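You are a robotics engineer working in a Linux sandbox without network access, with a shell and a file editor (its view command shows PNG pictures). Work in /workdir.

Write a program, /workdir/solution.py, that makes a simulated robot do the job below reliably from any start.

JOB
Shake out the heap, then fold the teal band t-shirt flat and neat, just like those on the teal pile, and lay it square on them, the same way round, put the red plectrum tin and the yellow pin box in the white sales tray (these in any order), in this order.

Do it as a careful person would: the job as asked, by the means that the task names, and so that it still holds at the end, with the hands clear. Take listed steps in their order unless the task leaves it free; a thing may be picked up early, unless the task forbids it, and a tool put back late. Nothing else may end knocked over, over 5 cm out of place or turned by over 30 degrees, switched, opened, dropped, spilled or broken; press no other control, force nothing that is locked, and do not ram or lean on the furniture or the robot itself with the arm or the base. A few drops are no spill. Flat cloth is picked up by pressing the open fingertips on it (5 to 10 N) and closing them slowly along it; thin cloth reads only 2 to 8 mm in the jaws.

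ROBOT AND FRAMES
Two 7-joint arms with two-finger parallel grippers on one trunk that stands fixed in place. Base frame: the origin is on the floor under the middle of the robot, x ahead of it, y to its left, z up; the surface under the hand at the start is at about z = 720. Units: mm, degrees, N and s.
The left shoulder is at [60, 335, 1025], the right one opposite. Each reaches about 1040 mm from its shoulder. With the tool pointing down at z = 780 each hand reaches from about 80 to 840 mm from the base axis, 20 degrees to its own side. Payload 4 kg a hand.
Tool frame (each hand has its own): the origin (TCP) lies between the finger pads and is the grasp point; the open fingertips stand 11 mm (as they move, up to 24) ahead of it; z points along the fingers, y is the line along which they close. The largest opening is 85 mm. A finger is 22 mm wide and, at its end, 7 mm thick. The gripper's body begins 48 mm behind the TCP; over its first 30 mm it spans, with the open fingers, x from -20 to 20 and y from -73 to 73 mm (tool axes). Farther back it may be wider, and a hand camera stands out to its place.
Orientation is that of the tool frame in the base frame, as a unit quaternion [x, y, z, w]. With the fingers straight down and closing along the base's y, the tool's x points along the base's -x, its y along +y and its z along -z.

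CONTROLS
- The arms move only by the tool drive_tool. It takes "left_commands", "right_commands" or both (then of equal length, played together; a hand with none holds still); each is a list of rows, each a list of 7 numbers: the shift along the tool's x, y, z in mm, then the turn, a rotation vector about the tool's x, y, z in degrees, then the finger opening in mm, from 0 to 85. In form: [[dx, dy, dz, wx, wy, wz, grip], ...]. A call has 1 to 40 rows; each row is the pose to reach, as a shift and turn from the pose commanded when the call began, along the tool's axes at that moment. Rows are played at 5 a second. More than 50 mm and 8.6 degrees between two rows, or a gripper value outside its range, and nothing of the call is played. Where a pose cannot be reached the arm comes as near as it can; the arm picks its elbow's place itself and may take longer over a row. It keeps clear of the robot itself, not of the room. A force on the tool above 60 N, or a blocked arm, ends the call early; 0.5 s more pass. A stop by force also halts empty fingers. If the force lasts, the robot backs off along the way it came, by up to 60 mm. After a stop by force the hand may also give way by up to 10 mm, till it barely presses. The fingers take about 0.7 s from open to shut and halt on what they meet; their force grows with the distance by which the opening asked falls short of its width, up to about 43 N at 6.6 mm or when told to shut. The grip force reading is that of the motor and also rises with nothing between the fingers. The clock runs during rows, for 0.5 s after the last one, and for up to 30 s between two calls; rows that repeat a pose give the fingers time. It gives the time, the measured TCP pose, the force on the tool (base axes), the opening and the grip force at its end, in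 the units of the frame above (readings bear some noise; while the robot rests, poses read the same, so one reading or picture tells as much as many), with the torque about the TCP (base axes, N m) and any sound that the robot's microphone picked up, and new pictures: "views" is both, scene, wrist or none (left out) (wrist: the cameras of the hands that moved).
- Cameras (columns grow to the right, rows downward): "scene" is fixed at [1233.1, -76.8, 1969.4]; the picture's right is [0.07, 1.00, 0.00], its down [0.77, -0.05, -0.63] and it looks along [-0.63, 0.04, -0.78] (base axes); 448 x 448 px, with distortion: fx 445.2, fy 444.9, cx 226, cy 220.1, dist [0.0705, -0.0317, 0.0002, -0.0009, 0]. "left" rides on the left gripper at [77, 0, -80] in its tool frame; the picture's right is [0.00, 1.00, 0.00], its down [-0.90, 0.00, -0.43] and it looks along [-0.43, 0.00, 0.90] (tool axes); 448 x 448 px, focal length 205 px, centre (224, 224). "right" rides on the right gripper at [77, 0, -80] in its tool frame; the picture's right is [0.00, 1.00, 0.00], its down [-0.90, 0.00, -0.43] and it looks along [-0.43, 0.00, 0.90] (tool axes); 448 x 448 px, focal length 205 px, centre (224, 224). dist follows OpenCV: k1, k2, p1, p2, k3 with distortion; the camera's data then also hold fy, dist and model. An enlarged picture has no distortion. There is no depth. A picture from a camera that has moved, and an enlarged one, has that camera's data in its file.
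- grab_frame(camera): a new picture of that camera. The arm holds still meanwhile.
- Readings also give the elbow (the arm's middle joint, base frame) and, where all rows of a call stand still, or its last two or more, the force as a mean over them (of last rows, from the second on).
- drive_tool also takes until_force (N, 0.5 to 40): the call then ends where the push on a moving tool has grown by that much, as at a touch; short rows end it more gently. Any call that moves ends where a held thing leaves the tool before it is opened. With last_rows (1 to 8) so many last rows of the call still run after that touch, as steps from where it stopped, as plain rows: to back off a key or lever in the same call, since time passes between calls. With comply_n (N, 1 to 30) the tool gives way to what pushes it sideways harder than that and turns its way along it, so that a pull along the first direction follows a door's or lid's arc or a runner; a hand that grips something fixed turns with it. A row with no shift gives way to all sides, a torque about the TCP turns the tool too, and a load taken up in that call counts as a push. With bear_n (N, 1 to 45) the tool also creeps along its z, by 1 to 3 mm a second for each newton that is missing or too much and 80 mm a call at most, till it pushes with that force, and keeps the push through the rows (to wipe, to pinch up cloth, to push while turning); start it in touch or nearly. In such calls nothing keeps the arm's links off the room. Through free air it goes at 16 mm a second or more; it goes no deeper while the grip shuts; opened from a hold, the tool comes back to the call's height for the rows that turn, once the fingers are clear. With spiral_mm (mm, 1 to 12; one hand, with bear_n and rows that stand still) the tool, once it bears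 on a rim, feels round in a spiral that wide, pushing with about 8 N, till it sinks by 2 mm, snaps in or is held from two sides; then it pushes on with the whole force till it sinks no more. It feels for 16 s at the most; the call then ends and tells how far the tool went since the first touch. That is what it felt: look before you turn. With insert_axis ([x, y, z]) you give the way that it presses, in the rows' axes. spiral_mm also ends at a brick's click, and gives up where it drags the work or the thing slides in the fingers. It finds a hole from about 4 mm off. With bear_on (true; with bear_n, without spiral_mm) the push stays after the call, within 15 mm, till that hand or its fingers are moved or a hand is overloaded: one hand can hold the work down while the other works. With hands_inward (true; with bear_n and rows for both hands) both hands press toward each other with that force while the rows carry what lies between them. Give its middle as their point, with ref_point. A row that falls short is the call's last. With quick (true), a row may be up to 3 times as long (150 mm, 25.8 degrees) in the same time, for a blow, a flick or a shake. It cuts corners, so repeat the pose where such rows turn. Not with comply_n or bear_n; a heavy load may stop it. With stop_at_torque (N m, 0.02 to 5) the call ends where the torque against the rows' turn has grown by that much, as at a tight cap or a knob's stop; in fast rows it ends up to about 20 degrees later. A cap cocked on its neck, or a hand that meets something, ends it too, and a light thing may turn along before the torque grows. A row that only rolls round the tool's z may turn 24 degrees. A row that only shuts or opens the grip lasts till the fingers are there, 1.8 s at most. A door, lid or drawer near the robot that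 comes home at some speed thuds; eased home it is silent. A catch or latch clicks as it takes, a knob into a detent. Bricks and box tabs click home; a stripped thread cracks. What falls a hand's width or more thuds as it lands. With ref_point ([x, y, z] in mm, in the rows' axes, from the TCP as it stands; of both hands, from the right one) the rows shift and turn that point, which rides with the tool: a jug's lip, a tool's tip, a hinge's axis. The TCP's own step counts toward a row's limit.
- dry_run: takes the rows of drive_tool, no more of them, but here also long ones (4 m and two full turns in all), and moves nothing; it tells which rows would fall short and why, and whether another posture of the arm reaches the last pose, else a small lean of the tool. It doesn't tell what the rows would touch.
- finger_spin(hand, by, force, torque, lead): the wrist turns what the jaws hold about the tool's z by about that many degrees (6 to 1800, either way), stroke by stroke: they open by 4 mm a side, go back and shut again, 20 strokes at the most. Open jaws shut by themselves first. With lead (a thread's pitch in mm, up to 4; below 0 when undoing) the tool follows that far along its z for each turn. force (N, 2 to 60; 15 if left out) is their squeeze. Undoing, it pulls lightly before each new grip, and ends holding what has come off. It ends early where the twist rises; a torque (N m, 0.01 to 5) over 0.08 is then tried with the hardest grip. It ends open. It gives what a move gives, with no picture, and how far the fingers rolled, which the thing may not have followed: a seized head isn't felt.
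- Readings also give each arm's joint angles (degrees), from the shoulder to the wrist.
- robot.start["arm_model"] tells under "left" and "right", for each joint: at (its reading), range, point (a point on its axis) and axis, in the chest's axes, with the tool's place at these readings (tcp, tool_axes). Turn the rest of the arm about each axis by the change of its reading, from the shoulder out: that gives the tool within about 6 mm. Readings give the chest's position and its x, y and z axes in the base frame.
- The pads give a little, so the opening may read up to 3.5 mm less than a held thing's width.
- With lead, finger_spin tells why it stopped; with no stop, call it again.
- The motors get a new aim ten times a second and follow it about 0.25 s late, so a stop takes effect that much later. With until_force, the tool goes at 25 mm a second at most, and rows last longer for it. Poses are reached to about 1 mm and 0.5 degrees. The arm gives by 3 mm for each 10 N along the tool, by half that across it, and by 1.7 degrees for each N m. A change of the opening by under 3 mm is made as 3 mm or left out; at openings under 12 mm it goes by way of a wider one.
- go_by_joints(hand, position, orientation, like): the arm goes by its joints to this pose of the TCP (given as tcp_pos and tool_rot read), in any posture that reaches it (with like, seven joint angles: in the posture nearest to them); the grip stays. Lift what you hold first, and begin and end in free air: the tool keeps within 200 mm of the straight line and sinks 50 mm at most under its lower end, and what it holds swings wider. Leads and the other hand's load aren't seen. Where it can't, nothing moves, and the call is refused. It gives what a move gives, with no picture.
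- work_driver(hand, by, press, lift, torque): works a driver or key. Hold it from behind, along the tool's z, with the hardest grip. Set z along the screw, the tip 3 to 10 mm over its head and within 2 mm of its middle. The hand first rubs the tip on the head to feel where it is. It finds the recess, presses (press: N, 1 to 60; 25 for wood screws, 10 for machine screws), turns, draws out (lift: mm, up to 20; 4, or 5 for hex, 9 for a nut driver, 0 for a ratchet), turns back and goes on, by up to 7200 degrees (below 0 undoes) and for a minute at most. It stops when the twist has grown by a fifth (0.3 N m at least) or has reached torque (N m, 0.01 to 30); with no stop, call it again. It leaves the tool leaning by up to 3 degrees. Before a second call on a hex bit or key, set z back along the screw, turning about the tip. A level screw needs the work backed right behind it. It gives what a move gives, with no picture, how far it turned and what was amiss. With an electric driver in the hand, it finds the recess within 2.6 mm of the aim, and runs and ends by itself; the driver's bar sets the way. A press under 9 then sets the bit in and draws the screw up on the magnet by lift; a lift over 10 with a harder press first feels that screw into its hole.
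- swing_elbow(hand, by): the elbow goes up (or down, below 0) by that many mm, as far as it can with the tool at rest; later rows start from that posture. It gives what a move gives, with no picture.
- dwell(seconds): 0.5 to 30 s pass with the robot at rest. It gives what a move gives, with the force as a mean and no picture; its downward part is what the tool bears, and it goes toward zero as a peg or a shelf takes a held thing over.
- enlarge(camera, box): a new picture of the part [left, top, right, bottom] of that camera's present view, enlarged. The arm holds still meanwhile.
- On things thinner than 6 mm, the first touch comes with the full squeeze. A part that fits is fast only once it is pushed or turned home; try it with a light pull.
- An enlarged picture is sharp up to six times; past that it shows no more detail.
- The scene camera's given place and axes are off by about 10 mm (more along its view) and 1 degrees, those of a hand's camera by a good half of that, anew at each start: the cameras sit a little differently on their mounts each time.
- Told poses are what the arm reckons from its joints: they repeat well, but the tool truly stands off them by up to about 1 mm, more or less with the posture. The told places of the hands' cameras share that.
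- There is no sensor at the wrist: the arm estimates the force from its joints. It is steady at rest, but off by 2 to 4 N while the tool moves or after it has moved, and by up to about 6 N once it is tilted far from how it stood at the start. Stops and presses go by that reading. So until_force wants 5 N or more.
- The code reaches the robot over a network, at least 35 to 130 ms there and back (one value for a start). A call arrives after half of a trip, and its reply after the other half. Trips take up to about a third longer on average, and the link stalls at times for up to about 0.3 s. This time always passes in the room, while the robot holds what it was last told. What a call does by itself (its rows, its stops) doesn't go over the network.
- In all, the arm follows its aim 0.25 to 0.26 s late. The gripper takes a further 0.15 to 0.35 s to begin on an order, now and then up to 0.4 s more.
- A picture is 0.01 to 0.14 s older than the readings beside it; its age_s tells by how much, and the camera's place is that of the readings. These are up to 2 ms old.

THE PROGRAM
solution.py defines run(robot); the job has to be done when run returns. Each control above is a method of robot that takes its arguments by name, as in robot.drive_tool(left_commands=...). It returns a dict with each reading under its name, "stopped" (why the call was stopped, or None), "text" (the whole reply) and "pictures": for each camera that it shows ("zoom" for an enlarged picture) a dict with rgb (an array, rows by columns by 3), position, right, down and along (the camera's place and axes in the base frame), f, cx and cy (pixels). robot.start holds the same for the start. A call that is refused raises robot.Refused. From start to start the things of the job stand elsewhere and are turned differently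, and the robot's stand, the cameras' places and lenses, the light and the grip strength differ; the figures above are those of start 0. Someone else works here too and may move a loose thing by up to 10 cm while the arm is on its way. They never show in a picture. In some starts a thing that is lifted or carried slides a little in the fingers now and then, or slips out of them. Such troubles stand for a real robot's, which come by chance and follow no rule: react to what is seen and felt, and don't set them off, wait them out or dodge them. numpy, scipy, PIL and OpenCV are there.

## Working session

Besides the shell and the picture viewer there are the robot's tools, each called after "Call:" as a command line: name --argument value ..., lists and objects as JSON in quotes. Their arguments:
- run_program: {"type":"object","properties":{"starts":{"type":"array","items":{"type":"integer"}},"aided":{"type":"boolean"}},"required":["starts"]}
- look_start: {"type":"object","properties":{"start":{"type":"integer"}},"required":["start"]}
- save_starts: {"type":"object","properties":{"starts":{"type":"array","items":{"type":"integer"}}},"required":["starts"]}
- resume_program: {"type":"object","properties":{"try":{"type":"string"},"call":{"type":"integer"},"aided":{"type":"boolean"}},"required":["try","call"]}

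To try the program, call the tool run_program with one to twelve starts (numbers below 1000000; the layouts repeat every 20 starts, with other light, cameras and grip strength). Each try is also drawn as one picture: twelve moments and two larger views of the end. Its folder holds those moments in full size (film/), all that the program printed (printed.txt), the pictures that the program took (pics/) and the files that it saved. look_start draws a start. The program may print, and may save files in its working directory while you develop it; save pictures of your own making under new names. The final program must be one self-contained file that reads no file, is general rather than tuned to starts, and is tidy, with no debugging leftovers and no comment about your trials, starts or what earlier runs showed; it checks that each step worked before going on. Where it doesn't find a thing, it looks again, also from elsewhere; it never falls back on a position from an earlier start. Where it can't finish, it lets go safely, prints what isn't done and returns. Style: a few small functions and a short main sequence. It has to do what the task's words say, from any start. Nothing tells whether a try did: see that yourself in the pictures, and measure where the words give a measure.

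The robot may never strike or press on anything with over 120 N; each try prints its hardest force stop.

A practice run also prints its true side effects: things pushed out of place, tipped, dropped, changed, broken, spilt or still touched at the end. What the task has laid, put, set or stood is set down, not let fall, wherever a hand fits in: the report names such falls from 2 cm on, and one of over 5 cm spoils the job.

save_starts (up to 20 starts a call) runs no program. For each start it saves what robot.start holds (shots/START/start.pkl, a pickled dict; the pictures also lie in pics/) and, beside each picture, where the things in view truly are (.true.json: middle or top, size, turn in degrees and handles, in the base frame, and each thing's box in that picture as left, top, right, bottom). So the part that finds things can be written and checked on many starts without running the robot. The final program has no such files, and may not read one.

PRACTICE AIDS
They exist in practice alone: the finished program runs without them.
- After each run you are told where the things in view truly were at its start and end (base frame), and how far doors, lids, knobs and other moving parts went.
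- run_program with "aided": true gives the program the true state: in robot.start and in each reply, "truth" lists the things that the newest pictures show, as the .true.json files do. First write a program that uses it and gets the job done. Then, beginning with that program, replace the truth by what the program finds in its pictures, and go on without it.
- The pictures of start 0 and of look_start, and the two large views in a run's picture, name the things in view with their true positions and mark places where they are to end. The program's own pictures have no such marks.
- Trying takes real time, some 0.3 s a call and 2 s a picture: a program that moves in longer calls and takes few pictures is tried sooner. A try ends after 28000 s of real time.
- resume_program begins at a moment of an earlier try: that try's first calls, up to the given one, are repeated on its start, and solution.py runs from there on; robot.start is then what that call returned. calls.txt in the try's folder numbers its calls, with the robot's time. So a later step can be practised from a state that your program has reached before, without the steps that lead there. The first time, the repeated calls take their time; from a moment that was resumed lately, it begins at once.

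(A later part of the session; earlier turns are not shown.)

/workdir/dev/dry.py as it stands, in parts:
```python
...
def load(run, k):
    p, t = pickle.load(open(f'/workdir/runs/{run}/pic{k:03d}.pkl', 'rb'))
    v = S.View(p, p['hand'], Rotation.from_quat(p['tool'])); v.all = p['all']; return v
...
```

```bash
cd /workdir && cat dev/lg.py dev/show.py dev/film.py dev/dry.py dev/fake.py dev/e3.py; nproc; ls runs | tail -30
```

```text
import sys, re
f, a = sys.argv[1], int(sys.argv[2]) if len(sys.argv) > 2 else 0
b = int(sys.argv[3]) if len(sys.argv) > 3 else 999; k = 0
for l in open(f'/workdir/runs/{f}/log.txt'):
    m = re.match(r'#(\d+)', l); k = int(m.group(1)) if m else k
    if not a <= k <= b: continue
    l = re.sub(r' real=\d+', '', l.strip()); l = re.sub(r'(\d\d)\.\d+', r'\1', l).replace(', ', ',')
    if 'q' not in sys.argv[4:]: l = re.sub(r' q=\[[^\]]*\]', '', l)
    if re.match(r'#\d+ (enlarge|grab)', l) and 'c' not in sys.argv[4:]: l = ' '.join(l.split()[:3] + l.split()[-2:])
    print(l[:330])
"""show.py RUN [cols] [size] [first]: scene snaps as they are, left pictures from above."""
import sys, re, pickle, numpy as np, cv2, os
sys.path.insert(0, '/workdir/dev'); import vis
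runs = sys.argv[1].split(','); cols, size, first = [int(a) for a in sys.argv[2:5]] + [4, 400, 0][len(sys.argv[2:5]):]; ims = []
pat = sys.argv[5] if len(sys.argv) > 5 else ''
for run in runs:
  mine = []
  for l in open(f'/workdir/runs/{run}/log.txt'):
    m = re.match(r'#(\d+) enlarge (\w+)', l)
    if not m or not re.search(pat, l.split('@')[-1]): continue
    k, cam = int(m.group(1)), m.group(2); raw = cam == 'scene' or 'side_view' in l
    if cam == 'right' and not raw and 'find' not in l or cam == 'right' and 'find_packet' in l: continue
    p, t = pickle.load(open(f'/workdir/runs/{run}/pic{k:03d}.pkl', 'rb'))
    if raw or not t: im = cv2.resize(p['rgb'], (size, size), interpolation=cv2.INTER_AREA)
    else:
        c = t['centre']; half = 280 if "find" not in l else 170; cell = 2 * half / size
        im = cv2.resize(vis.top(p, c, half, cell, c[2]), (size, size))
        for j, q in enumerate(t['own_corners'] + [t['neck']]):
            px = (int((c[1] + half - q[1]) / cell), int((c[0] + half - q[0]) / cell)); cv2.circle(im, px, 2, (255, 0, 255), -1)
        cv2.line(im, (5, size - 6), (5 + int(50 / cell), size - 6), (255, 255, 255), 1)
    cv2.putText(im, f"{run} #{k} top {t['top_z'] if t else ''}", (3, 12), 0, .4, (255, 255, 0), 1); mine.append(im)
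  ims += mine[first:]
if os.path.exists('/workdir/v/b.png'): os.remove('/workdir/v/b.png')
vis.grid(ims, cols, '/workdir/v/b.png')
import cv2,glob,sys,numpy as np
run=sys.argv[1]; x,y,w=[int(a) for a in sys.argv[2:5]]; ks=[int(a) for a in sys.argv[5:]]
fs=sorted(glob.glob(f'/workdir/runs/{run}/film/*.png'))
c=[cv2.putText(cv2.resize(cv2.imread(fs[k])[y:y+w,x:x+w],(400,400),interpolation=cv2.INTER_CUBIC),fs[k].split('/')[-1],(3,12),0,.4,(0,255,255)) for k in ks]
while len(c)>3 and len(c)%3: c.append(c[0]*0)
cv2.imwrite('/workdir/v/a.png',np.vstack([np.hstack(c[i:i+3]) for i in range(0,len(c),3)]))
"""Runs the sequence on the kinematic stand-in with made-up outlines."""
import sys, os, pickle, numpy as np, cv2, traceback
sys.path[:0] = ['/workdir/dev', '/workdir']; os.chdir('/workdir/tmp')
import fake, solution as S
from scipy.spatial.transform import Rotation
def load(run, k):
    p, t = pickle.load(open(f'/workdir/runs/{run}/pic{k:03d}.pkl', 'rb'))
    v = S.View(p, p['hand'], Rotation.from_quat(p['tool'])); v.all = p['all']; return v
real = dict(S.__dict__); J0 = S.Job.__init__
def callers(): return [f.name for f in traceback.extract_stack()]
class F2(fake.Fake):
    def drive_tool(s, **kw):
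        r = fake.Fake.drive_tool(s, **kw); c = callers(); r['stopped'] = None
        for h in S.HANDS:
            r[h + '_ft_force'] = [0, 0, 8]
            if kw.get(h + '_commands') and s.held and 'fill_tray' in c: s.st[h + '_opening'] = r[h + '_opening'] = max(r[h + '_opening'], s.held - 1)
        if 'feel_top' in c and 'until_force' in kw: r['stopped'] = 'touch'
        if 'push_board' in c and kw.get('until_force') == 6: r['stopped'] = 'touch'
        return r
for n in [int(a) for a in sys.argv[1:]] or [0, 1, 2, 3, 5, 7, 9, 13, 15, 16, 18, 19]:
    R = F2(n); R.held = 0; V = {k: load(f'006_start{n}', k) for k in (7, 9, 17, 18, 19, 20)}
    th = V[7].all + V[9].all; R.st['truth'] = th
    T = lambda m: max((t for t in th if t['name'] == m), key=lambda t: t['centre'][2])
    fr = lambda t, d=90: S.Frame(t['centre'][:2], S.heading(t['yaw'] + d))
    heap = np.array(T('teal band t-shirt')['centre'][:2]); state = dict(k=0, moved=np.zeros(2), put={})
    def survey(arms, eyes, start):
        S.mount_errors = lambda *a: eyes.mount; S.shared_marks = lambda *a: ()
        ne, to = S.near_edge, S.things_on_table
        S.near_edge = lambda v, h, p, t: ne([V[17], V[19]], h, p, t); S.things_on_table = lambda v, *a: to([V[k] for k in (17, 18, 19, 20)], *a)
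        try: return real['survey'](arms, eyes, start)
        finally: S.near_edge, S.things_on_table = ne, to
    S.survey = survey
    S.feel_top = lambda a, h, p, g: (real['feel_top'](a, h, p, g), 720. if g < 750 else 808.)[1]
    P = fr(T('folded teal t-shirt'))
    S.teal_top = lambda *a: (S.Frame(P.spot(-7, 0) + state['moved'], P.axis), np.array([207., 176.]))
    S.board_under = lambda *a: (fr(T('black merch board')), np.array([320., 268.]))
    def push(job, shift): real['push_board'](job, shift); state['moved'] = state['moved'] + shift
    S.push_board = push
    S.spot_thing = lambda name, *a: state['put'].get(name) or fr(T(name), 0 if name == S.TRAY else 90)
    def take(job, name, *a): R.held = S.SIZES[name][1]; real['take_thing'](job, name, *a)
    def lay(job, name, tray, end, *a): real['lay_in_tray'](job, name, tray, end, *a); R.held = 0; state['put'][name] = S.Frame(tray.spot(end * 28, 0), tray.axis); print('   ', name, tray.spot(end * 28, 0).round())
    S.take_thing, S.lay_in_tray = take, lay
    jobs = []
    def init(s, *a): jobs.append(s); J0(s, *a)
    S.Job.__init__ = init
    def outline(s, views, bench, middle, height=3):
        job = jobs[-1]; s.grid = S.Grid(middle, 480, bench.ahead); F = job.work; c = callers()
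        circle = lambda c, r: np.array([c + r * S.heading(a) for a in range(0, 360, 20)])
        rect = lambda a0, a1, w, F=F: F.spot(np.array([a0, a1, a1, a0]), np.array([w, w, -w, -w]))
        s.print_shows = False
        if 'take_heap' in c: poly = circle(heap, 90)
        elif 'string_out' in c: poly = circle(middle, 100)
        elif 'lay_flat' in c:
            state['k'] += 1; poly = F.spot(*S.SHIRT.T) if state['k'] > 1 else job.landing.spot(*(S.SHIRT * [-.85, 1] + [370, 0]).T)
        elif 'find_packet' in c: poly = rect(-105, 105, 90, S.Frame(middle, F.axis)); s.print_shows = True
        elif 'fold_sides' in c: state['f'] = state.get('f', 0) + 1; poly = rect(-10, 420, 92) if state['f'] > 1 else F.spot(*(S.SHIRT * np.where(S.SHIRT[:, :1] > 400, [1, .5], 1)).T)
        else: poly = F.spot(*S.SHIRT.T)
        m = np.zeros(s.grid.points.shape[:2], 'u1'); cv2.fillPoly(m, [s.grid.cells(poly)[:, ::-1].round().astype('i4')], 1)
        s.mask = m > 0; s.points = s.free = s.grid.points[s.mask]
        s.inside = 2 * (S.ndimage.distance_transform_edt(s.mask) - S.ndimage.distance_transform_edt(~s.mask))
    S.Outline.__init__ = outline
    def loud(s, *a): Exception.__init__(s, *a); print('   TROUBLE', *a, '/'.join(callers()[1:-1]))
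    S.Trouble.__init__ = loud
    try:
        S.run(R); j = jobs[-1]; print(n, 'done t', round(R.t), 'work', j.work.origin.round(), 'depth', j.bench.depth(j.work.origin).round(), 'landing', j.landing.origin.round(), 'shift', S.board_shift(j).round())
    except Exception as e: print(n, traceback.format_exc(limit=-3))
"""Kinematic stand-in for the robot: checks row limits only."""
import pickle, json, numpy as np
from scipy.spatial.transform import Rotation as R
class Fake:
    class Refused(Exception): pass
    def __init__(s, n):
        s.start = pickle.load(open(f'/workdir/shots/{n}/start.pkl', 'rb'))
        th = []
        for c in ['scene', 'left', 'right']: th += json.load(open(f'/workdir/shots/{n}/pics/000_{c}.true.json'))['things']
        s.start['truth'] = th; s.st = dict(s.start); s.st['text'] = ''; s.t = 0
    def drive_tool(s, views=None, quick=False, **kw):
        for h in ('left', 'right'):
            rows = kw.get(h + '_commands')
            if not rows: continue
            assert len(rows) <= 40
            p0 = np.array(s.st[h + '_tcp_pos']); r0 = R.from_quat(s.st[h + '_tool_rot']); pp, rp = np.zeros(3), R.identity(); q7 = s.st[h + '_joint angles'][6]
            sh = np.array([60, 335 if h == 'left' else -335]); az = lambda p: np.degrees(np.arctan2(p[1] - sh[1], p[0] - sh[0]))
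            for row in rows:
                p, r = np.array(row[:3]), R.from_rotvec(row[3:6], degrees=True)
                k = 3 if quick else 1
                assert np.linalg.norm(p - pp) <= 50 * k and np.degrees((rp.inv() * r).magnitude()) <= 8.6 * k, (h, np.linalg.norm(p - pp), np.degrees((rp.inv() * r).magnitude()))
                q7 += (1 if h == 'left' else -1) * ((rp.inv() * r).as_rotvec(degrees=True)[2] + az(p0 + r0.apply(p)) - az(p0 + r0.apply(pp)))
                pp, rp = p, r
            s.st[h + '_tcp_pos'] = (p0 + r0.apply(pp)).round(1).tolist(); s.st[h + '_tool_rot'] = (r0 * rp).as_quat().tolist(); s.st[h + '_opening'] = max(rows[-1][6], 3.0)
            s.st[h + '_joint angles'] = [0] * 6 + [q7]; n = len(rows)
        s.t += 0.2 * n + 0.6; s.st['time_s'] = round(s.t, 1)
        return dict(s.st, pictures={})
    def pic(s, h):
        r = R.from_quat(s.st[h + '_tool_rot']); p = dict(s.start['pictures'][h])
        if h != 'scene':
            p.update(position=np.array(s.st[h + '_tcp_pos']) + r.apply([77, 0, -80]), right=r.apply([0, 1, 0]), down=r.apply([-.9026, 0, -.4305]), along=r.apply([-.4305, 0, .9026]))
        return p
    def grab_frame(s, camera): return dict(s.st, pictures={camera: s.pic(camera) if camera != 'scene' else s.start['pictures']['scene']})
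    def enlarge(s, camera, box): return dict(s.st, pictures={'zoom': s.pic(camera) if camera != 'scene' else s.start['pictures']['scene']})
    def dwell(s, seconds): return dict(s.st, pictures={})
def lay_from_hem(job, hem):
    arms, bench, poses = job.arms, job.bench, {}
    for hand in HANDS:
        corner, _ = job.outline.tip(lambda points: hem.local(points) @ [-1, SIDE[hand]] - 1000 * (hem.local(points)[:, 0] > 120))
        poses[hand] = pinch_pose(job, hand, corner + 15 * hem.axis - 16 * SIDE[hand] * hem.left, hem.left, slant=58)
    pinch(job, poses)
    line = arms.place("left")[:2] - arms.place("right")[:2]
    half, turn = np.linalg.norm(line) / 2 + 3, wrap(bearing(job.work.left) - bearing(line))
    edge = -bench.depth(job.work.origin)

    def both(along, height, step=60):
        return {h: Pose(bench.above(job.work.spot(along, SIDE[h] * half), height), poses[h].yaw + turn, step=step) for h in HANDS}

    move_both(arms, {h: Pose(arms.place(h) + at(60 * hem.axis, 120), None, arms.pose(h).lean, step=50) for h in HANDS}, both(120, 480))
    shake(job, HANDS, [0, 0, 30])
    snap(job)
    move_both(arms, both(edge - 60, 480, 40), *[both(edge - 60, 480)] * 2, both(edge - 60, 240, 50), both(edge + 120, 140, 40), both(300, 60, 40), both(350, 40, 25))
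    snap(job)
    check_hold(arms, HANDS)
    let_go(job, {h: NOWHERE for h in HANDS})

def wipe_hem(job, frame, fold):
    goals = {}
    for hand in HANDS:
        end = pinch_pose(job, hand, frame.spot(farthest(job, frame, hand, 115, fold + 35), 115 * SIDE[hand]), frame.left, 50)
        last = frame.local(end.place)[0]; log("wipe to", last, "fold", fold)
        goals[hand] = [Pose(end.place + at(min(0, fold + along - last) * frame.axis, rise), end.yaw, end.lean, 50, step) for along, rise, step in
                       ((-62, 60, 110), (-62, 2, 30), (-25, 2, 15), (-5, 18, 12), (15, 18, 12), (35, 8, 12), (35, 60, 30))]
    job.arms.move(goals)

def run(robot):
    robot = Spy(robot); job = restore(Arms(robot), STATE); bench = job.bench
    try:
        _, hem = job.look().hem(bench.ahead); lay_from_hem(job, hem)
        for k in range(2):
            o = job.look(); _, hem = o.hem(-bench.ahead); frame = o.shirt_frame(hem); log("hem at", frame.local(hem.origin))
            if lies_flat(o, frame) or k: break
            wipe_hem(job, frame, frame.local(hem.origin)[0])
    except Trouble as t: print("GAVE UP", t)
2
019_start7
020_start9
021_start16
022_start0
022_start5
022_start7
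022_start9
023_start0
024_start0
025_start5
026_start0
027_start0
028_start0
029_start0
030_start0
031_start0
032_start0
033_start0
033_start15
033_start2
033_start5
033_start7
033_start9
034_start5
035_start1
035_start13
035_start18
035_start2
035_start7
035_start9
```

```bash
cd /workdir && python dev/show.py 035_start1,035_start2,035_start13,035_start18 5 330 2 'lay_flat|fold|find_packet' && python dev/lg.py 035_start9 40 90 q | cut -c1-260
```

```text
#40 t=71 n=3 r [388,-418,745] F[-2.3,-0.5,9.9] o=36 q=[-14,38,3,127,-8,16,-72] @shake_out/string_out/pinch_tips/pinch
#41 t=73 n=9 r [388,-418,746] F[-0.4,-1.1,6.7] o=4.0 q=[-13,37,3,127,-8,16,-72] @shake_out/string_out/pinch_tips/pinch
#42 t=77 n=8 l [376,-118,1142] F[-0.4,-0.9,-0.7] o=3.1 q=[38,26,-20,59,0,84,-55] r [370,-530,1141] F[-1.1,-0.9,1.3] o=4.0 q=[-35,0,11,91,-15,81,47] @shake_out/spread
#43 t=81 n=10 l [376,-117,1142] F[0.2,-1.2,-1.0] o=3.1 q=[38,26,-20,59,0,84,-56] r [369,-530,1141] F[1.4,-1.2,2.0] o=4.0 q=[-34,0,12,91,-16,81,47] @shake_out/spread/shake
#44 t=85 n=11 l [724,-115,803] F[0.6,-1.1,-0.6] o=3.1 q=[25,74,-18,28,3,63,-28] r [727,-536,802] F[0.6,0.0,0.6] o=4.0 q=[-22,72,6,28,-19,84,27] @shake_out/spread
#45 t=87 n=6 l [723,-114,878] F[0.8,-1.3,0.6] o=36 q=[25,68,-18,28,3,67,-30] r [726,-535,878] F[1.0,-0.2,1.0] o=36 q=[-22,64,5,31,-19,86,26] @shake_out/spread/let_go
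#46 t=90 n=5 l [490,-111,1139] F[0.5,-0.9,0.7] o=85 q=[33,31,-18,52,2,80,-47] r [472,-393,1118] F[-0.7,-1.5,2.1] o=85 q=[-20,12,5,84,-22,84,27] @lay_flat/look
#47 enlarge left 769 @lay_flat/look
#48 enlarge right 769 @lay_flat/look
likeness 1.01 [1. 0.]
likeness 0.62 [-1. -0.]
#49 t=95 n=5 l [392,-203,745] F[2.2,-0.9,-1.0] o=36 q=[94,69,21,83,59,46,-138] r [406,-482,744] F[-0.1,-1.1,1.0] o=36 q=[-113,97,-62,136,-47,-20,156] @lay_flat/lay_from_hem/pinch
#50 t=96 n=3 l [393,-204,743] F[1.2,0.2,8.0] o=36 q=[95,70,22,82,59,46,-139] r [406,-482,742] F[0.8,-0.8,8.1] o=36 q=[-113,98,-62,136,-46,-20,156] @lay_flat/lay_from_hem/pinch
#51 t=104 n=9 l [392,-206,743] F[-0.1,-1.2,8.1] o=4.0 q=[95,70,22,82,59,46,-138] r [406,-484,742] F[0.1,-5.4,8.4] o=1.6 q=[-113,97,-62,136,-45,-20,155] @lay_flat/lay_from_hem/pinch
#52 t=109 n=9 l [473,-111,1217] F[0.8,-2.1,-1.7] o=3.6 q=[43,32,-11,35,7,95,-49] r [472,-397,1217] F[-0.7,0.5,-0.6] o=1.6 q=[-74,26,-104,76,-144,-92,174] @lay_flat/lay_from_hem
#53 t=113 n=10 l [473,-110,1217] F[1.5,-2.3,-0.4] o=3.1 q=[43,32,-11,35,7,95,-49] r [472,-395,1217] F[-1.7,1.1,0.1] o=1.6 q=[-68,32,-111,76,-135,-98,166] @lay_flat/lay_from_hem/shake
#54 t=115 n=29 l [243,-110,1222] F[0.6,-2.0,-0.3] o=3.1 q=[55,11,-16,65,4,86,-70] r [257,-391,1218] F[-1.5,1.6,-1.1] o=1.6 q=[-110,44,-175,111,-134,-102,142] !right hand out of reach,approached as far as the arm can: row 6 (row 6: joint 3 at its end (1 is at t
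PRINT Starting the shirt again,as the left hand fell short of [ 736. -116.  760.].
#55 t=119 n=13 l [505,-125,795] F[0.2,0.1,1.0] o=3.1 q=[42,59,-8,58,7,64,-49] r [506,-386,793] F[0.0,-1.1,0.2] o=1.6 q=[-45,62,-69,103,-115,-66,148] @set_down
#56 t=122 n=5 l [504,-125,864] F[1.4,-0.8,0.4] o=50 q=[43,54,-8,55,7,71,-49] r [506,-386,864] F[-0.3,1.0,0.9] o=50 q=[-48,56,-75,100,-123,-72,152] @set_down
PRINT GAVE UP the shirt is not folded and on the pile
#57 t=125 n=6 r [392,-637,956] F[0.6,-0.5,1.1] o=85 q=[-79,81,-123,94,-102,-117,175] !right hand out of reach,approached as far as the arm can: row 5 (row 5: joint 6,7 at its end (1 is at the shoulder); short by 75 mm and 1.0 degrees) @fill_tray/find_thing
PRINT Not done: the right hand fell short of [ 330. -784.  967.].
```

View /workdir/v/b.png

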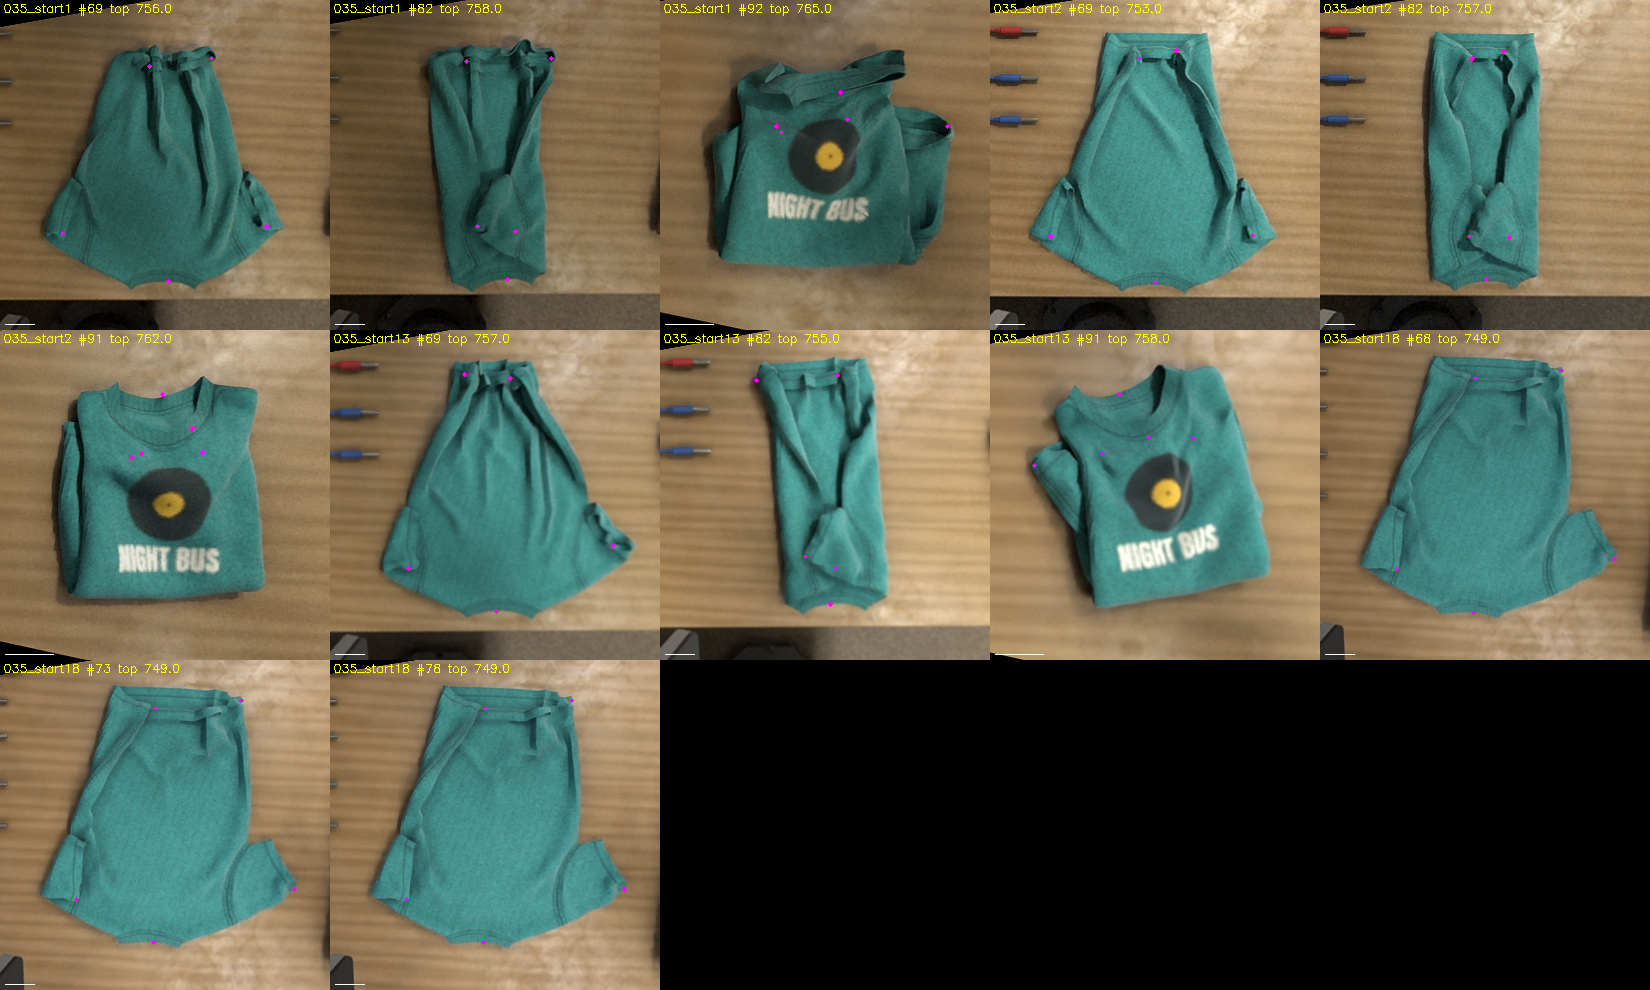

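```bash
cd /workdir && python dev/show.py 035_start1,035_start2,035_start13,035_start18,035_start7,035_start9,033_start0,033_start15,033_start2 5 330 0 'lay_flat'
```

```text
(no output)
```

View /workdir/v/b.png

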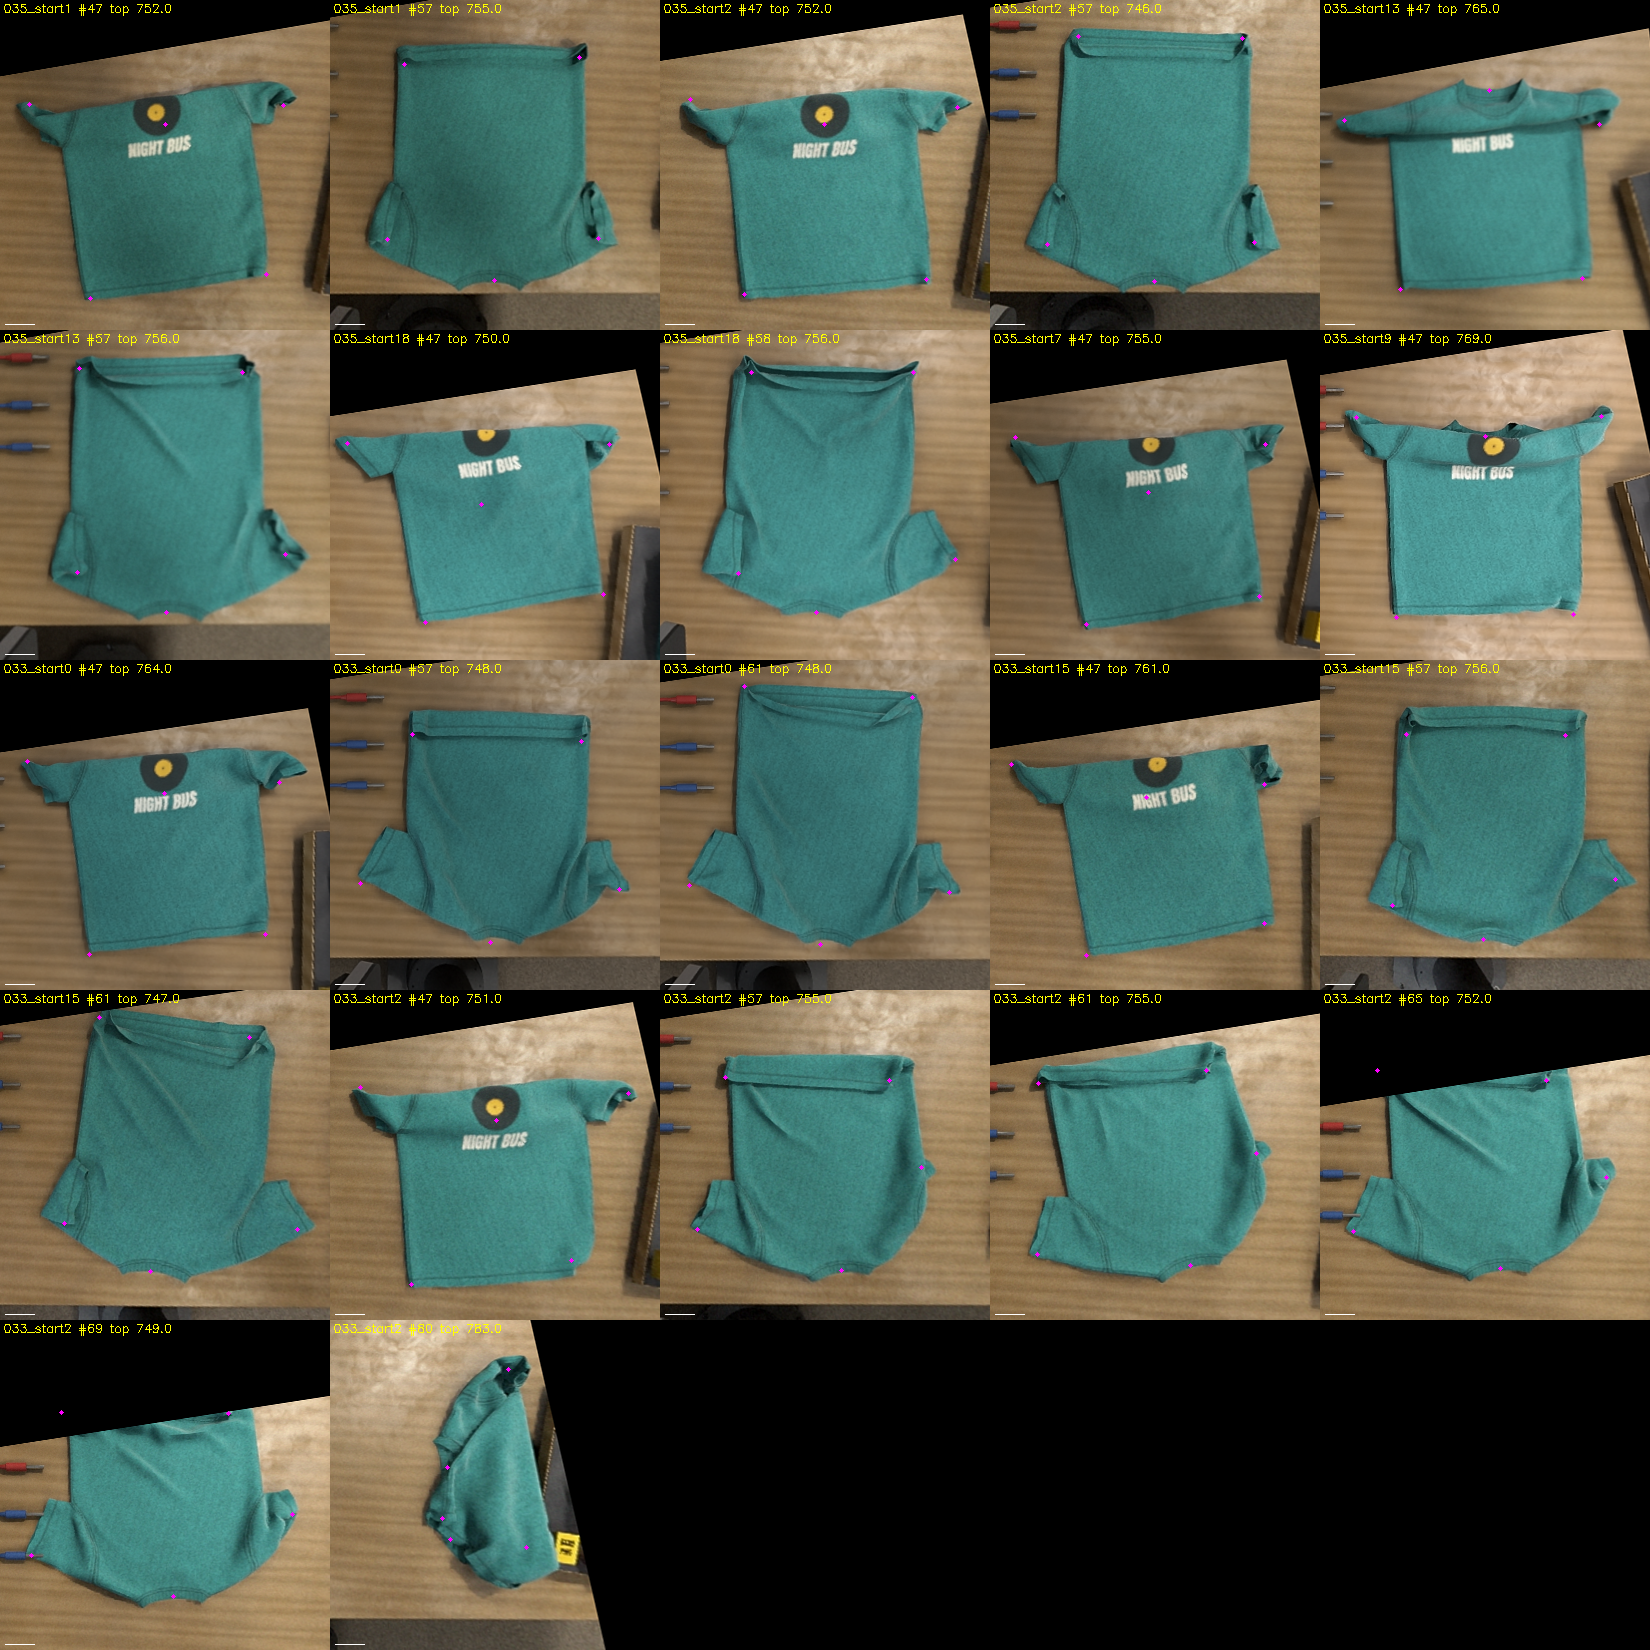

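```bash
cd /workdir && python dev/lg.py 035_start13 88 130 q | cut -c1-300; echo; python dev/lg.py 035_start2 88 200 q | cut -c1-250
```

```text
#88 t=189 n=14 l [891,106,758] F[0.5,-1.4,0.7] o=3.2 q=[10,80,23,28,-60,54,-78] r [903,-71,763] F[0.2,0.1,0.2] o=3.9 q=[16,77,14,34,-37,38,-79] @fold/fold_in_half/fold_in_half/turn_over
#89 t=191 n=8 l [917,111,830] F[-0.2,0.5,-2.4] o=23 q=[10,74,19,34,-62,48,-73] r [930,-71,834] F[-0.2,-1.9,-2.0] o=23 q=[16,73,12,34,-38,36,-77] @fold/fold_in_half/fold_in_half/turn_over/let_go
#90 t=194 n=8 l [764,147,1016] F[0.2,-0.2,0.0] o=85 q=[-3,57,-32,31,5,80,-12] r [762,-128,1016] F[1.3,-0.6,-2.3] o=85 q=[-4,58,-46,33,19,79,-19] @fold/find_packet/look
#91 enlarge left 758 @fold/find_packet/look
#92 enlarge right 758 @fold/find_packet/look
box [856.  14.] 14 [215. 192.]
PRINT The folded shirt measures 215 x 192 mm,those on the pile 214 x 188 mm.
#93 t=197 n=9 l [438,482,1126] F[0.3,-0.8,-0.4] o=85 q=[-34,8,-15,83,2,82,-2] r [842,-602,773] F[1.0,-0.9,-3.7] o=0.0 q=[-30,77,-30,30,18,53,-53] @stack/push_board
PRINT Starting the shirt again,as the right hand fell short of [ 856. -606.  767.].
#94 t=200 n=5 l [434,480,1195] F[1.1,0.5,0.4] o=50 q=[-36,1,-14,81,0,82,1] r [845,-600,854] F[2.7,-1.1,-1.2] o=50 q=[-24,69,-22,31,23,57,-62] @set_down
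PRINT GAVE UP the shirt is not folded and on the pile
#95 t=203 n=6 r [598,-499,992] F[0.3,-0.7,-0.6] o=85 q=[-49,47,-64,70,41,80,7] @fill_tray/find_thing
#96 enlarge right 758 @fill_tray/find_thing
found white sales tray [ 685 -535] 105
#97 t=204 n=2 r [597,-499,991] F[0.9,0.2,-0.9] o=85 q=[-49,47,-64,70,40,79,8] @fill_tray/find_thing
#98 enlarge right 758 @fill_tray/find_thing
found red plectrum tin [ 651 -437] 27
#99 t=206 n=2 r [597,-500,990] F[2.2,-1.3,-0.9] o=85 q=[-49,47,-63,70,40,79,8] @fill_tray/find_thing
#100 enlarge right 758 @fill_tray/find_thing
found yellow pin box [ 637 -374] 16
#101 t=208 n=2 r [588,-457,991] F[2.3,0.5,0.2] o=85 q=[-48,45,-67,75,41,77,1] @fill_tray/find_thing
#102 enlarge right 758 @fill_tray/find_thing
found red plectrum tin [ 652 -437] 45
#103 t=211 n=3 r [643,-439,803] F[1.2,-1.4,-1.0] o=54 q=[-48,59,-56,95,62,38,-15] @fill_tray/take_thing
#104 t=212 n=4 r [643,-438,777] F[-1.5,0.8,1.8] o=54 q=[-47,60,-53,95,65,35,-17] @fill_tray/take_thing/creep
#105 t=215 n=4 r [643,-438,777] F[-1.4,0.4,0.8] o=42 q=[-47,60,-53,95,65,35,-16] @fill_tray/take_thing
#106 t=217 n=7 r [682,-563,802] F[0.2,-1.2,-1.5] o=42 q=[-54,68,-61,76,56,48,7] @fill_tray/lay_in_tray
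#107 t=219 n=4 r [684,-563,781] F[-0.1,0.8,1.9] o=42 q=[-54,69,-60,76,58,46,6] !stopped in row 4 (right hand): the force on the tool changed by as much as was asked; the commanded pose now lies on the row's line,as far along as the tool got @fill_tray/lay_in_tray/creep
#108 t=220 n=2 r [684,-563,781] F[0.4,1.1,2.4] o=42 q=[-54,69,-60,76,58,46,6] !stopped in row 2 (right hand): the force on the tool changed by as much as was asked; the commanded pose now lies on the row's line,as far along as the tool got @fill_tray/release/creep
#109 t=222 n=8 r [683,-563,890] F[0.9,-1.2,-1.4] o=50 q=[-55,62,-66,71,51,57,10] @fill_tray/release
#110 t=224 n=4 r [621,-554,989] F[0.4,-1.2,-2.4] o=85 q=[-46,48,-54,60,35,81,18] @fill_tray/find_thing
#111 enlarge right 758 @fill_tray/find_thing
found white sales tray [ 685 -537] 106
#112 t=226 n=2 r [621,-553,992] F[0.5,-1.2,0.4] o=85 q=[-46,48,-54,59,35,81,19] @fill_tray/find_thing
#113 enlarge right 758 @fill_tray/find_thing
found red plectrum tin [ 693 -562] 90
#114 t=229 n=3 r [572,-394,991] F[0.4,-0.9,-0.6] o=85 q=[-40,37,-56,82,31,71,-1] @fill_tray/find_thing
#115 enlarge right 758 @fill_tray/find_thing
found yellow pin box [ 637 -370] 16
#116 t=230 n=2 r [574,-388,991] F[-0.1,0.5,0.4] o=85 q=[-40,37,-56,82,31,70,-1] @fill_tray/find_thing
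#117 enlarge right 758 @fill_tray/find_thing
found yellow pin box [ 637 -370] 15
#118 t=232 n=3 r [628,-372,803] F[2.0,-1.5,0.4] o=46 q=[-37,50,-45,101,59,28,-25] @fill_tray/take_thing
#119 t=235 n=4 r [628,-374,776] F[-0.6,-0.6,-2.6] o=46 q=[-34,52,-40,102,62,23,-28] @fill_tray/take_thing/creep
#120 t=237 n=4 r [628,-374,775] F[-0.9,-0.5,-2.1] o=34 q=[-34,52,-40,102,62,23,-28] @fill_tray/take_thing
#121 t=239 n=7 r [669,-510,802] F[1.8,0.1,-2.4] o=34 q=[-50,61,-53,84,52,40,2] @fill_tray/lay_in_tray
#122 t=240 n=4 r [670,-511,779] F[1.3,0.1,1.2] o=34 q=[-50,63,-51,84,53,37,1] @fill_tray/lay_in_tray/creep
#123 t=241 n=1 r [669,-511,779] F[0.5,-0.9,0.9] o=34 q=[-50,63,-51,84,53,37,2] !stopped in row 1 (right hand): the force on the tool changed by as much as was asked; the commanded pose now lies on the row's line,as far along as the tool got @fill_tray/release/creep
#124 t=245 n=8 r [668,-512,888] F[0.1,0.5,-2.1] o=42 q=[-52,55,-59,80,45,50,6] @fill_tray/release
#125 t=247 n=4 r [621,-556,991] F[1.1,0.0,-0.2] o=85 q=[-44,46,-46,59,29,79,22] @fill_tray/find_thing
#126 enlarge right 758 @fill_tray/find_thing
found white sales tray [ 684 -537] 106
#127 t=249 n=2 r [630,-579,991] F[1.9,-0.8,0.1] o=85 q=[-43,49,-45,53,29,82,25] @fill_tray/find_thing
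#128 enlarge right 758 @fill_tray/find_thing
found red plectrum tin [ 692 -563] 135
#129 t=252 n=2 r [621,-558,990] F[0.8,-1.5,1.0] o=85 q=[-44,47,-48,59,30,79,22] @fill_tray/find_thing
#130 enlarge right 758 @fill_tray/find_thing
found yellow pin box [ 678 -509] 16

#88 t=179 n=14 l [790,88,767] F[-1.3,-2.5,0.3] o=3.5 q=[13,75,17,32,-43,68,-86] r [791,-92,765] F[-1.8,0.2,2.2] o=3.5 q=[14,75,22,32,-48,70,-84] @fold/fold_in_half/fold_in_half/turn_over
#89 t=182 n=8 l [817,90,839] F[-0.9,-1.1,0.4] o=23 q=[12,70,16,32,-43,68,-86] r [817,-94,836] F[-0.8,-1.2,1.2] o=23 q=[14,69,24,35,-50,67,-82] @fold/fold_in_half/fold_in_half/turn_over/let_go
#90 t=185 n=7 l [664,134,1020] F[-0.6,-0.4,-1.4] o=84 q=[-14,46,-49,60,14,69,-23] r [663,-135,1020] F[-0.1,-0.2,1.1] o=84 q=[-12,44,-43,61,9,68,-20] @fold/find_packet/look
#91 enlarge left 762 @fold/find_packet/look
#92 enlarge right 762 @fold/find_packet/look
box [729.   4.] 2.8 [209. 194.]
PRINT The folded shirt measures 209 x 194 mm,those on the pile 214 x 186 mm.
#93 t=188 n=10 l [437,454,1123] F[0.9,-0.2,-0.6] o=84 q=[-35,7,-18,86,2,80,-2] r [749,-655,792] F[0.1,0.9,-2.0] o=0.0 q=[-28,71,-10,31,10,68,-77] @stack/push_board
#94 t=191 n=5 r [747,-651,754] F[0.0,1.8,0.2] o=0.0 q=[-28,73,-10,34,10,63,-77] @stack/push_board/creep
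#95 t=193 n=9 r [743,-624,755] F[0.2,-1.0,-0.7] o=0.0 q=[-26,70,-9,41,10,59,-80] !stopped in row 5 (right hand): the force on the tool changed by as much as was asked; the commanded pose now lies on the row's line,as far along as the tool got @stack/
#96 t=199 n=18 r [716,-496,758] F[-0.1,-10,-0.2] o=0.0 q=[-15,60,-5,65,10,46,-93] @stack/push_board/creep
#97 t=200 n=3 r [712,-524,952] F[0.3,1.4,-2.0] o=0.0 q=[-19,49,-8,49,8,72,-86] @stack/push_board
#98 t=201 n=2 l [436,454,1124] F[-1.1,-1.2,-1.1] o=84 q=[-34,6,-18,87,2,79,-1] @stack/find/look
#99 t=204 n=6 r [622,-339,1106] F[1.2,0.6,-1.9] o=85 q=[-20,35,-43,55,25,90,-14] @stack/find/look
#100 enlarge right 762 @stack/find/look
box [ 732. -358.] -7.8 [209. 178.]
top [ 732. -358.] -7.8 [209. 178.]
#101 t=206 n=7 l [755,89,758] F[0.2,-0.6,1.2] o=52 q=[6,68,-22,52,12,49,-22] r [763,-78,758] F[-0.6,-0.5,0.5] o=53 q=[2,73,-39,45,30,56,-24] @stack/carry/pinch
#102 t=207 n=3 l [754,88,748] F[-1.8,0.2,5.2] o=52 q=[6,68,-22,52,12,48,-22] r [762,-77,750] F[-1.3,-1.6,4.5] o=53 q=[3,74,-39,46,30,55,-24] @stack/carry/pinch
#103 t=210 n=9 l [757,64,750] F[-0.6,3.1,7.2] o=7.7 q=[9,69,-22,50,12,49,-24] r [763,-53,751] F[-0.8,-3.3,7.3] o=6.1 q=[5,74,-38,43,29,55,-25] @stack/carry/pinch
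#104 t=216 n=23 l [621,-283,1001] F[-1.1,-2.0,-2.3] o=7.2 q=[73,53,40,62,-9,26,-46] r [607,-401,1002] F[-0.7,2.6,-2.3] o=5.1 q=[-7,16,16,123,76,-28,-74] @stack/carry
#105 t=219 n=14 l [761,-294,842] F[-0.9,-0.6,0.6] o=7.2 q=[44,74,12,33,-21,25,-24] r [748,-422,846] F[-2.0,0.7,2.6] o=5.1 q=[-1,52,28,74,125,-50,-138] @stack/carry
#106 t=222 n=8 l [765,-264,914] F[-1.4,-2.6,-0.3] o=25 q=[42,66,11,38,-20,28,-21] r [744,-452,919] F[0.0,0.4,-1.6] o=25 q=[-4,48,30,68,130,-59,-142] @stack/carry/let_go
#107 t=226 n=10 l [437,453,1125] F[-0.6,-1.0,-0.2] o=85 q=[8,5,29,88,-3,80,4] r [434,-569,1123] F[1.1,1.2,-0.4] o=84 q=[18,26,82,80,151,-90,-152] @stack
#108 enlarge scene 844 @stack/snap
#109 t=230 n=9 l [732,-108,848] F[-1.9,0.1,-2.2] o=85 q=[14,74,-10,34,-44,64,92] @stack/side_view
#110 enlarge left 844 @stack/side_view
#111 t=233 n=10 l [437,452,1125] F[1.0,0.1,-0.7] o=85 q=[29,7,55,88,-6,80,8] @stack/find/look
#112 t=235 n=4 r [635,-357,1105] F[-0.9,1.1,-1.3] o=84 q=[24,42,70,53,136,-99,-154] @stack/find/look
#113 enlarge right 844 @stack/find/look
box [ 734. -354.] -9.3 [210. 195.]
top [ 734. -354.] -9.3 [210. 195.]
#114 t=238 n=9 l [435,453,1124] F[1.0,-0.7,0.5] o=85 q=[29,6,54,89,-6,80,8] r [692,-172,792] F[0.2,-0.4,0.2] o=0.0 q=[29,64,45,58,133,-72,-88] @return_board/push_board
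#115 t=240 n=5 r [693,-174,757] F[1.1,0.3,1.0] o=0.0 q=[29,67,44,59,132,-69,-86] @return_board/push_board/creep
#116 t=242 n=9 r [696,-200,756] F[-0.5,2.8,-0.4] o=0.0 q=[27,67,44,60,132,-69,-84] !stopped in row 5 (right hand): the force on the tool changed by as much as was asked; the commanded pose now lies on the row's line,as far along as the tool got @retu
#117 t=248 n=16 r [707,-314,758] F[0.3,11,3.8] o=0.0 q=[16,67,44,59,131,-70,-73] @return_board/push_board/creep
#118 t=249 n=3 r [712,-287,956] F[0.6,-0.2,-0.3] o=0.0 q=[16,57,50,41,136,-94,-86] @return_board/push_board
#119 t=250 n=2 l [436,454,1124] F[-1.3,-1.3,-0.8] o=85 q=[28,6,54,88,-7,80,8] @return_board/find/look
#120 t=252 n=6 r [647,-477,1106] F[0.3,1.5,-1.5] o=85 q=[6,45,65,43,133,-103,-147] @return_board/find/look
#121 enlarge right 844 @return_board/find/look
box [ 733. -470.] -11 [211. 195.]
top [ 733. -470.] -11 [211. 195.]
#122 t=255 n=3 r [504,-426,991] F[0.1,0.7,-0.7] o=85 q=[37,35,81,97,140,-73,-141] @fill_tray/find_thing
#123 enlarge right 844 @fill_tray/find_thing
found white sales tray [ 567 -500] 80
#124 t=256 n=2 r [506,-425,991] F[0.3,0.8,-0.7] o=85 q=[37,35,80,97,140,-74,-141] @fill_tray/find_thing
#125 enlarge right 844 @fill_tray/find_thing
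found red plectrum tin [ 580 -401] 90
#126 t=258 n=2 r [505,-425,991] F[-0.2,0.5,-1.2] o=85 q=[38,35,81,98,140,-73,-141] @fill_tray/find_thing
#127 enlarge right 844 @fill_tray/find_thing
found yellow pin box [ 596 -339] 169
#128 t=260 n=2 r [514,-387,991] F[-0.5,0.0,-2.3] o=85 q=[42,36,81,97,140,-74,-146] @fill_tray/find_thing
#129 enlarge right 844 @fill_tray/find_thing
found red plectrum tin [ 579 -401] 180
#130 t=262 n=3 r [571,-400,802] F[-0.5,1.3,-0.8] o=54 q=[30,48,56,116,97,-36,-111] @fill_tray/take_thing
#131 t=264 n=4 r [570,-399,779] F[-0.6,3.2,4.1] o=54 q=[29,50,54,117,90,-35,-106] @fill_tray/take_thing/creep
#132 t=266 n=4 r [570,-400,780] F[-2.2,0.3,5.0] o=41 q=[29,50,54,117,91,-35,-107] @fill_tray/take_thing
#133 t=268 n=7 r [554,-522,799] F[0.3,2.7,-1.2] o=41 q=[11,49,55,113,96,-44,-94] @fill_tray/lay_in_tray
#134 t=269 n=3 r [554,-523,785] F[-0.5,1.4,0.0] o=41 q=[10,51,54,113,93,-44,-91] !stopped in row 3 (right hand): the force on the tool changed by as much as was asked; the commanded pose now lies on the row's line,as far along as the tool got @fill_t
#135 t=271 n=2 r [555,-524,785] F[-0.7,1.5,0.9] o=41 q=[10,51,53,113,93,-44,-91] !stopped in row 2 (right hand): the force on the tool changed by as much as was asked; the commanded pose now lies on the row's line,as far along as the tool got @fill_t
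#136 t=273 n=8 r [554,-523,895] F[0.4,1.3,-2.1] o=50 q=[16,40,64,108,114,-50,-109] @fill_tray/release
#137 t=275 n=4 r [502,-487,991] F[0.2,0.6,-0.8] o=85 q=[24,33,72,94,143,-71,-137] @fill_tray/find_thing
#138 enlarge right 844 @fill_tray/find_thing
found white sales tray [ 568 -500] 79
#139 t=278 n=2 r [502,-487,992] F[-0.3,1.2,-1.2] o=85 q=[25,33,72,94,144,-71,-138] @fill_tray/find_thing
#140 enlarge right 844 @fill_tray/find_thing
found red plectrum tin [ 564 -526] 45
#141 t=279 n=3 r [530,-328,993] F[0.1,-0.1,-1.2] o=85 q=[48,35,76,94,143,-72,-158] @fill_tray/find_thing
#142 enlarge right 844 @fill_tray/find_thing
found yellow pin box [ 596 -337] 168
#143 t=282 n=2 r [530,-322,990] F[0.5,-0.9,-0.7] o=85 q=[47,35,75,94,143,-72,-158] @fill_tray/find_thing
#144 enlarge right 844 @fill_tray/find_thing
found yellow pin box [ 596 -337] 168
#145 t=284 n=3 r [588,-337,802] F[0.3,0.4,-1.1] o=46 q=[38,48,55,114,101,-33,-125] @fill_tray/take_thing
#146 t=286 n=4 r [587,-335,778] F[-0.4,1.1,-0.1] o=46 q=[36,51,52,114,95,-31,-120] @fill_tray/take_thing/creep
#147 t=287 n=4 r [587,-335,778] F[-0.4,1.0,-0.1] o=34 q=[36,51,52,114,95,-31,-120] @fill_tray/take_thing
#148 t=290 n=7 r [565,-469,803] F[-0.1,2.1,-2.6] o=33 q=[18,47,54,114,97,-39,-101] @fill_tray/lay_in_tray
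#149 t=291 n=4 r [565,-469,785] F[0.4,0.6,-0.7] o=33 q=[17,49,52,115,93,-38,-98] !stopped in row 4 (right hand): the force on the tool changed by as much as was asked; the commanded pose now lies on the row's line,as far along as the tool got @fill_t
#150 t=292 n=2 r [565,-469,785] F[-1.1,0.5,0.0] o=33 q=[16,49,51,115,93,-38,-98] !stopped in row 2 (right hand): the force on the tool changed by as much as was asked; the commanded pose now lies on the row's line,as far along as the tool got @fill_t
#151 t=295 n=8 r [564,-468,895] F[0.0,1.5,-2.7] o=41 q=[25,38,64,110,116,-46,-118] @fill_tray/release
#152 t=297 n=4 r [503,-487,991] F[-0.5,0.1,-0.6] o=85 q=[23,31,68,94,146,-70,-140] @fill_tray/find_thing
#153 enlarge right 844 @fill_tray/find_thing
#154 t=299 n=2 r [444,-475,1073] F[-0.3,0.2,-0.6] o=85 q=[35,18,77,94,159,-77,-147] @fill_tray/find_thing
#155 enlarge right 844 @fill_tray/find_thing
#156 t=300 n=3 r [524,-380,1071] F[-0.4,0.9,-1.0] o=85 q=[42,32,81,84,146,-84,-154] @fill_tray/find_thing
#157 enlarge right 844 @fill_tray/find_thing
#158 t=302 n=3 r [482,-595,1070] F[1.4,1.2,-1.8] o=85 q=[6,33,73,77,142,-88,-128] @fill_tray/find_thing
#159 enlarge right 844 @fill_tray/find_thing
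#160 t=304 n=3 r [610,-510,1072] F[-0.5,0.3,-2.7] o=85 q=[10,43,70,59,136,-94,-147] @fill_tray/find_thing
#161 enlarge right 844 @fill_tray/find_thing
PRINT Not done: the white sales tray is not in sight.
```

```bash
cd /workdir && cat > /tmp/pp.py <<'E'
import sys,pickle,cv2,numpy as np
run=sys.argv[1]; ims=[]
for k in sys.argv[2:]:
    p,t=pickle.load(open(f'/workdir/runs/{run}/pic{int(k):03d}.pkl','rb')); im=cv2.resize(p['rgb'],(400,400)); cv2.putText(im,k,(3,12),0,.4,(255,255,0),1); ims.append(im)
cv2.imwrite('/workdir/v/a.png',np.hstack(ims)[...,::-1])
E
cp /tmp/pp.py dev/pp.py; python dev/pp.py 035_start2 110 138 153 155
```

```text
(no output)
```

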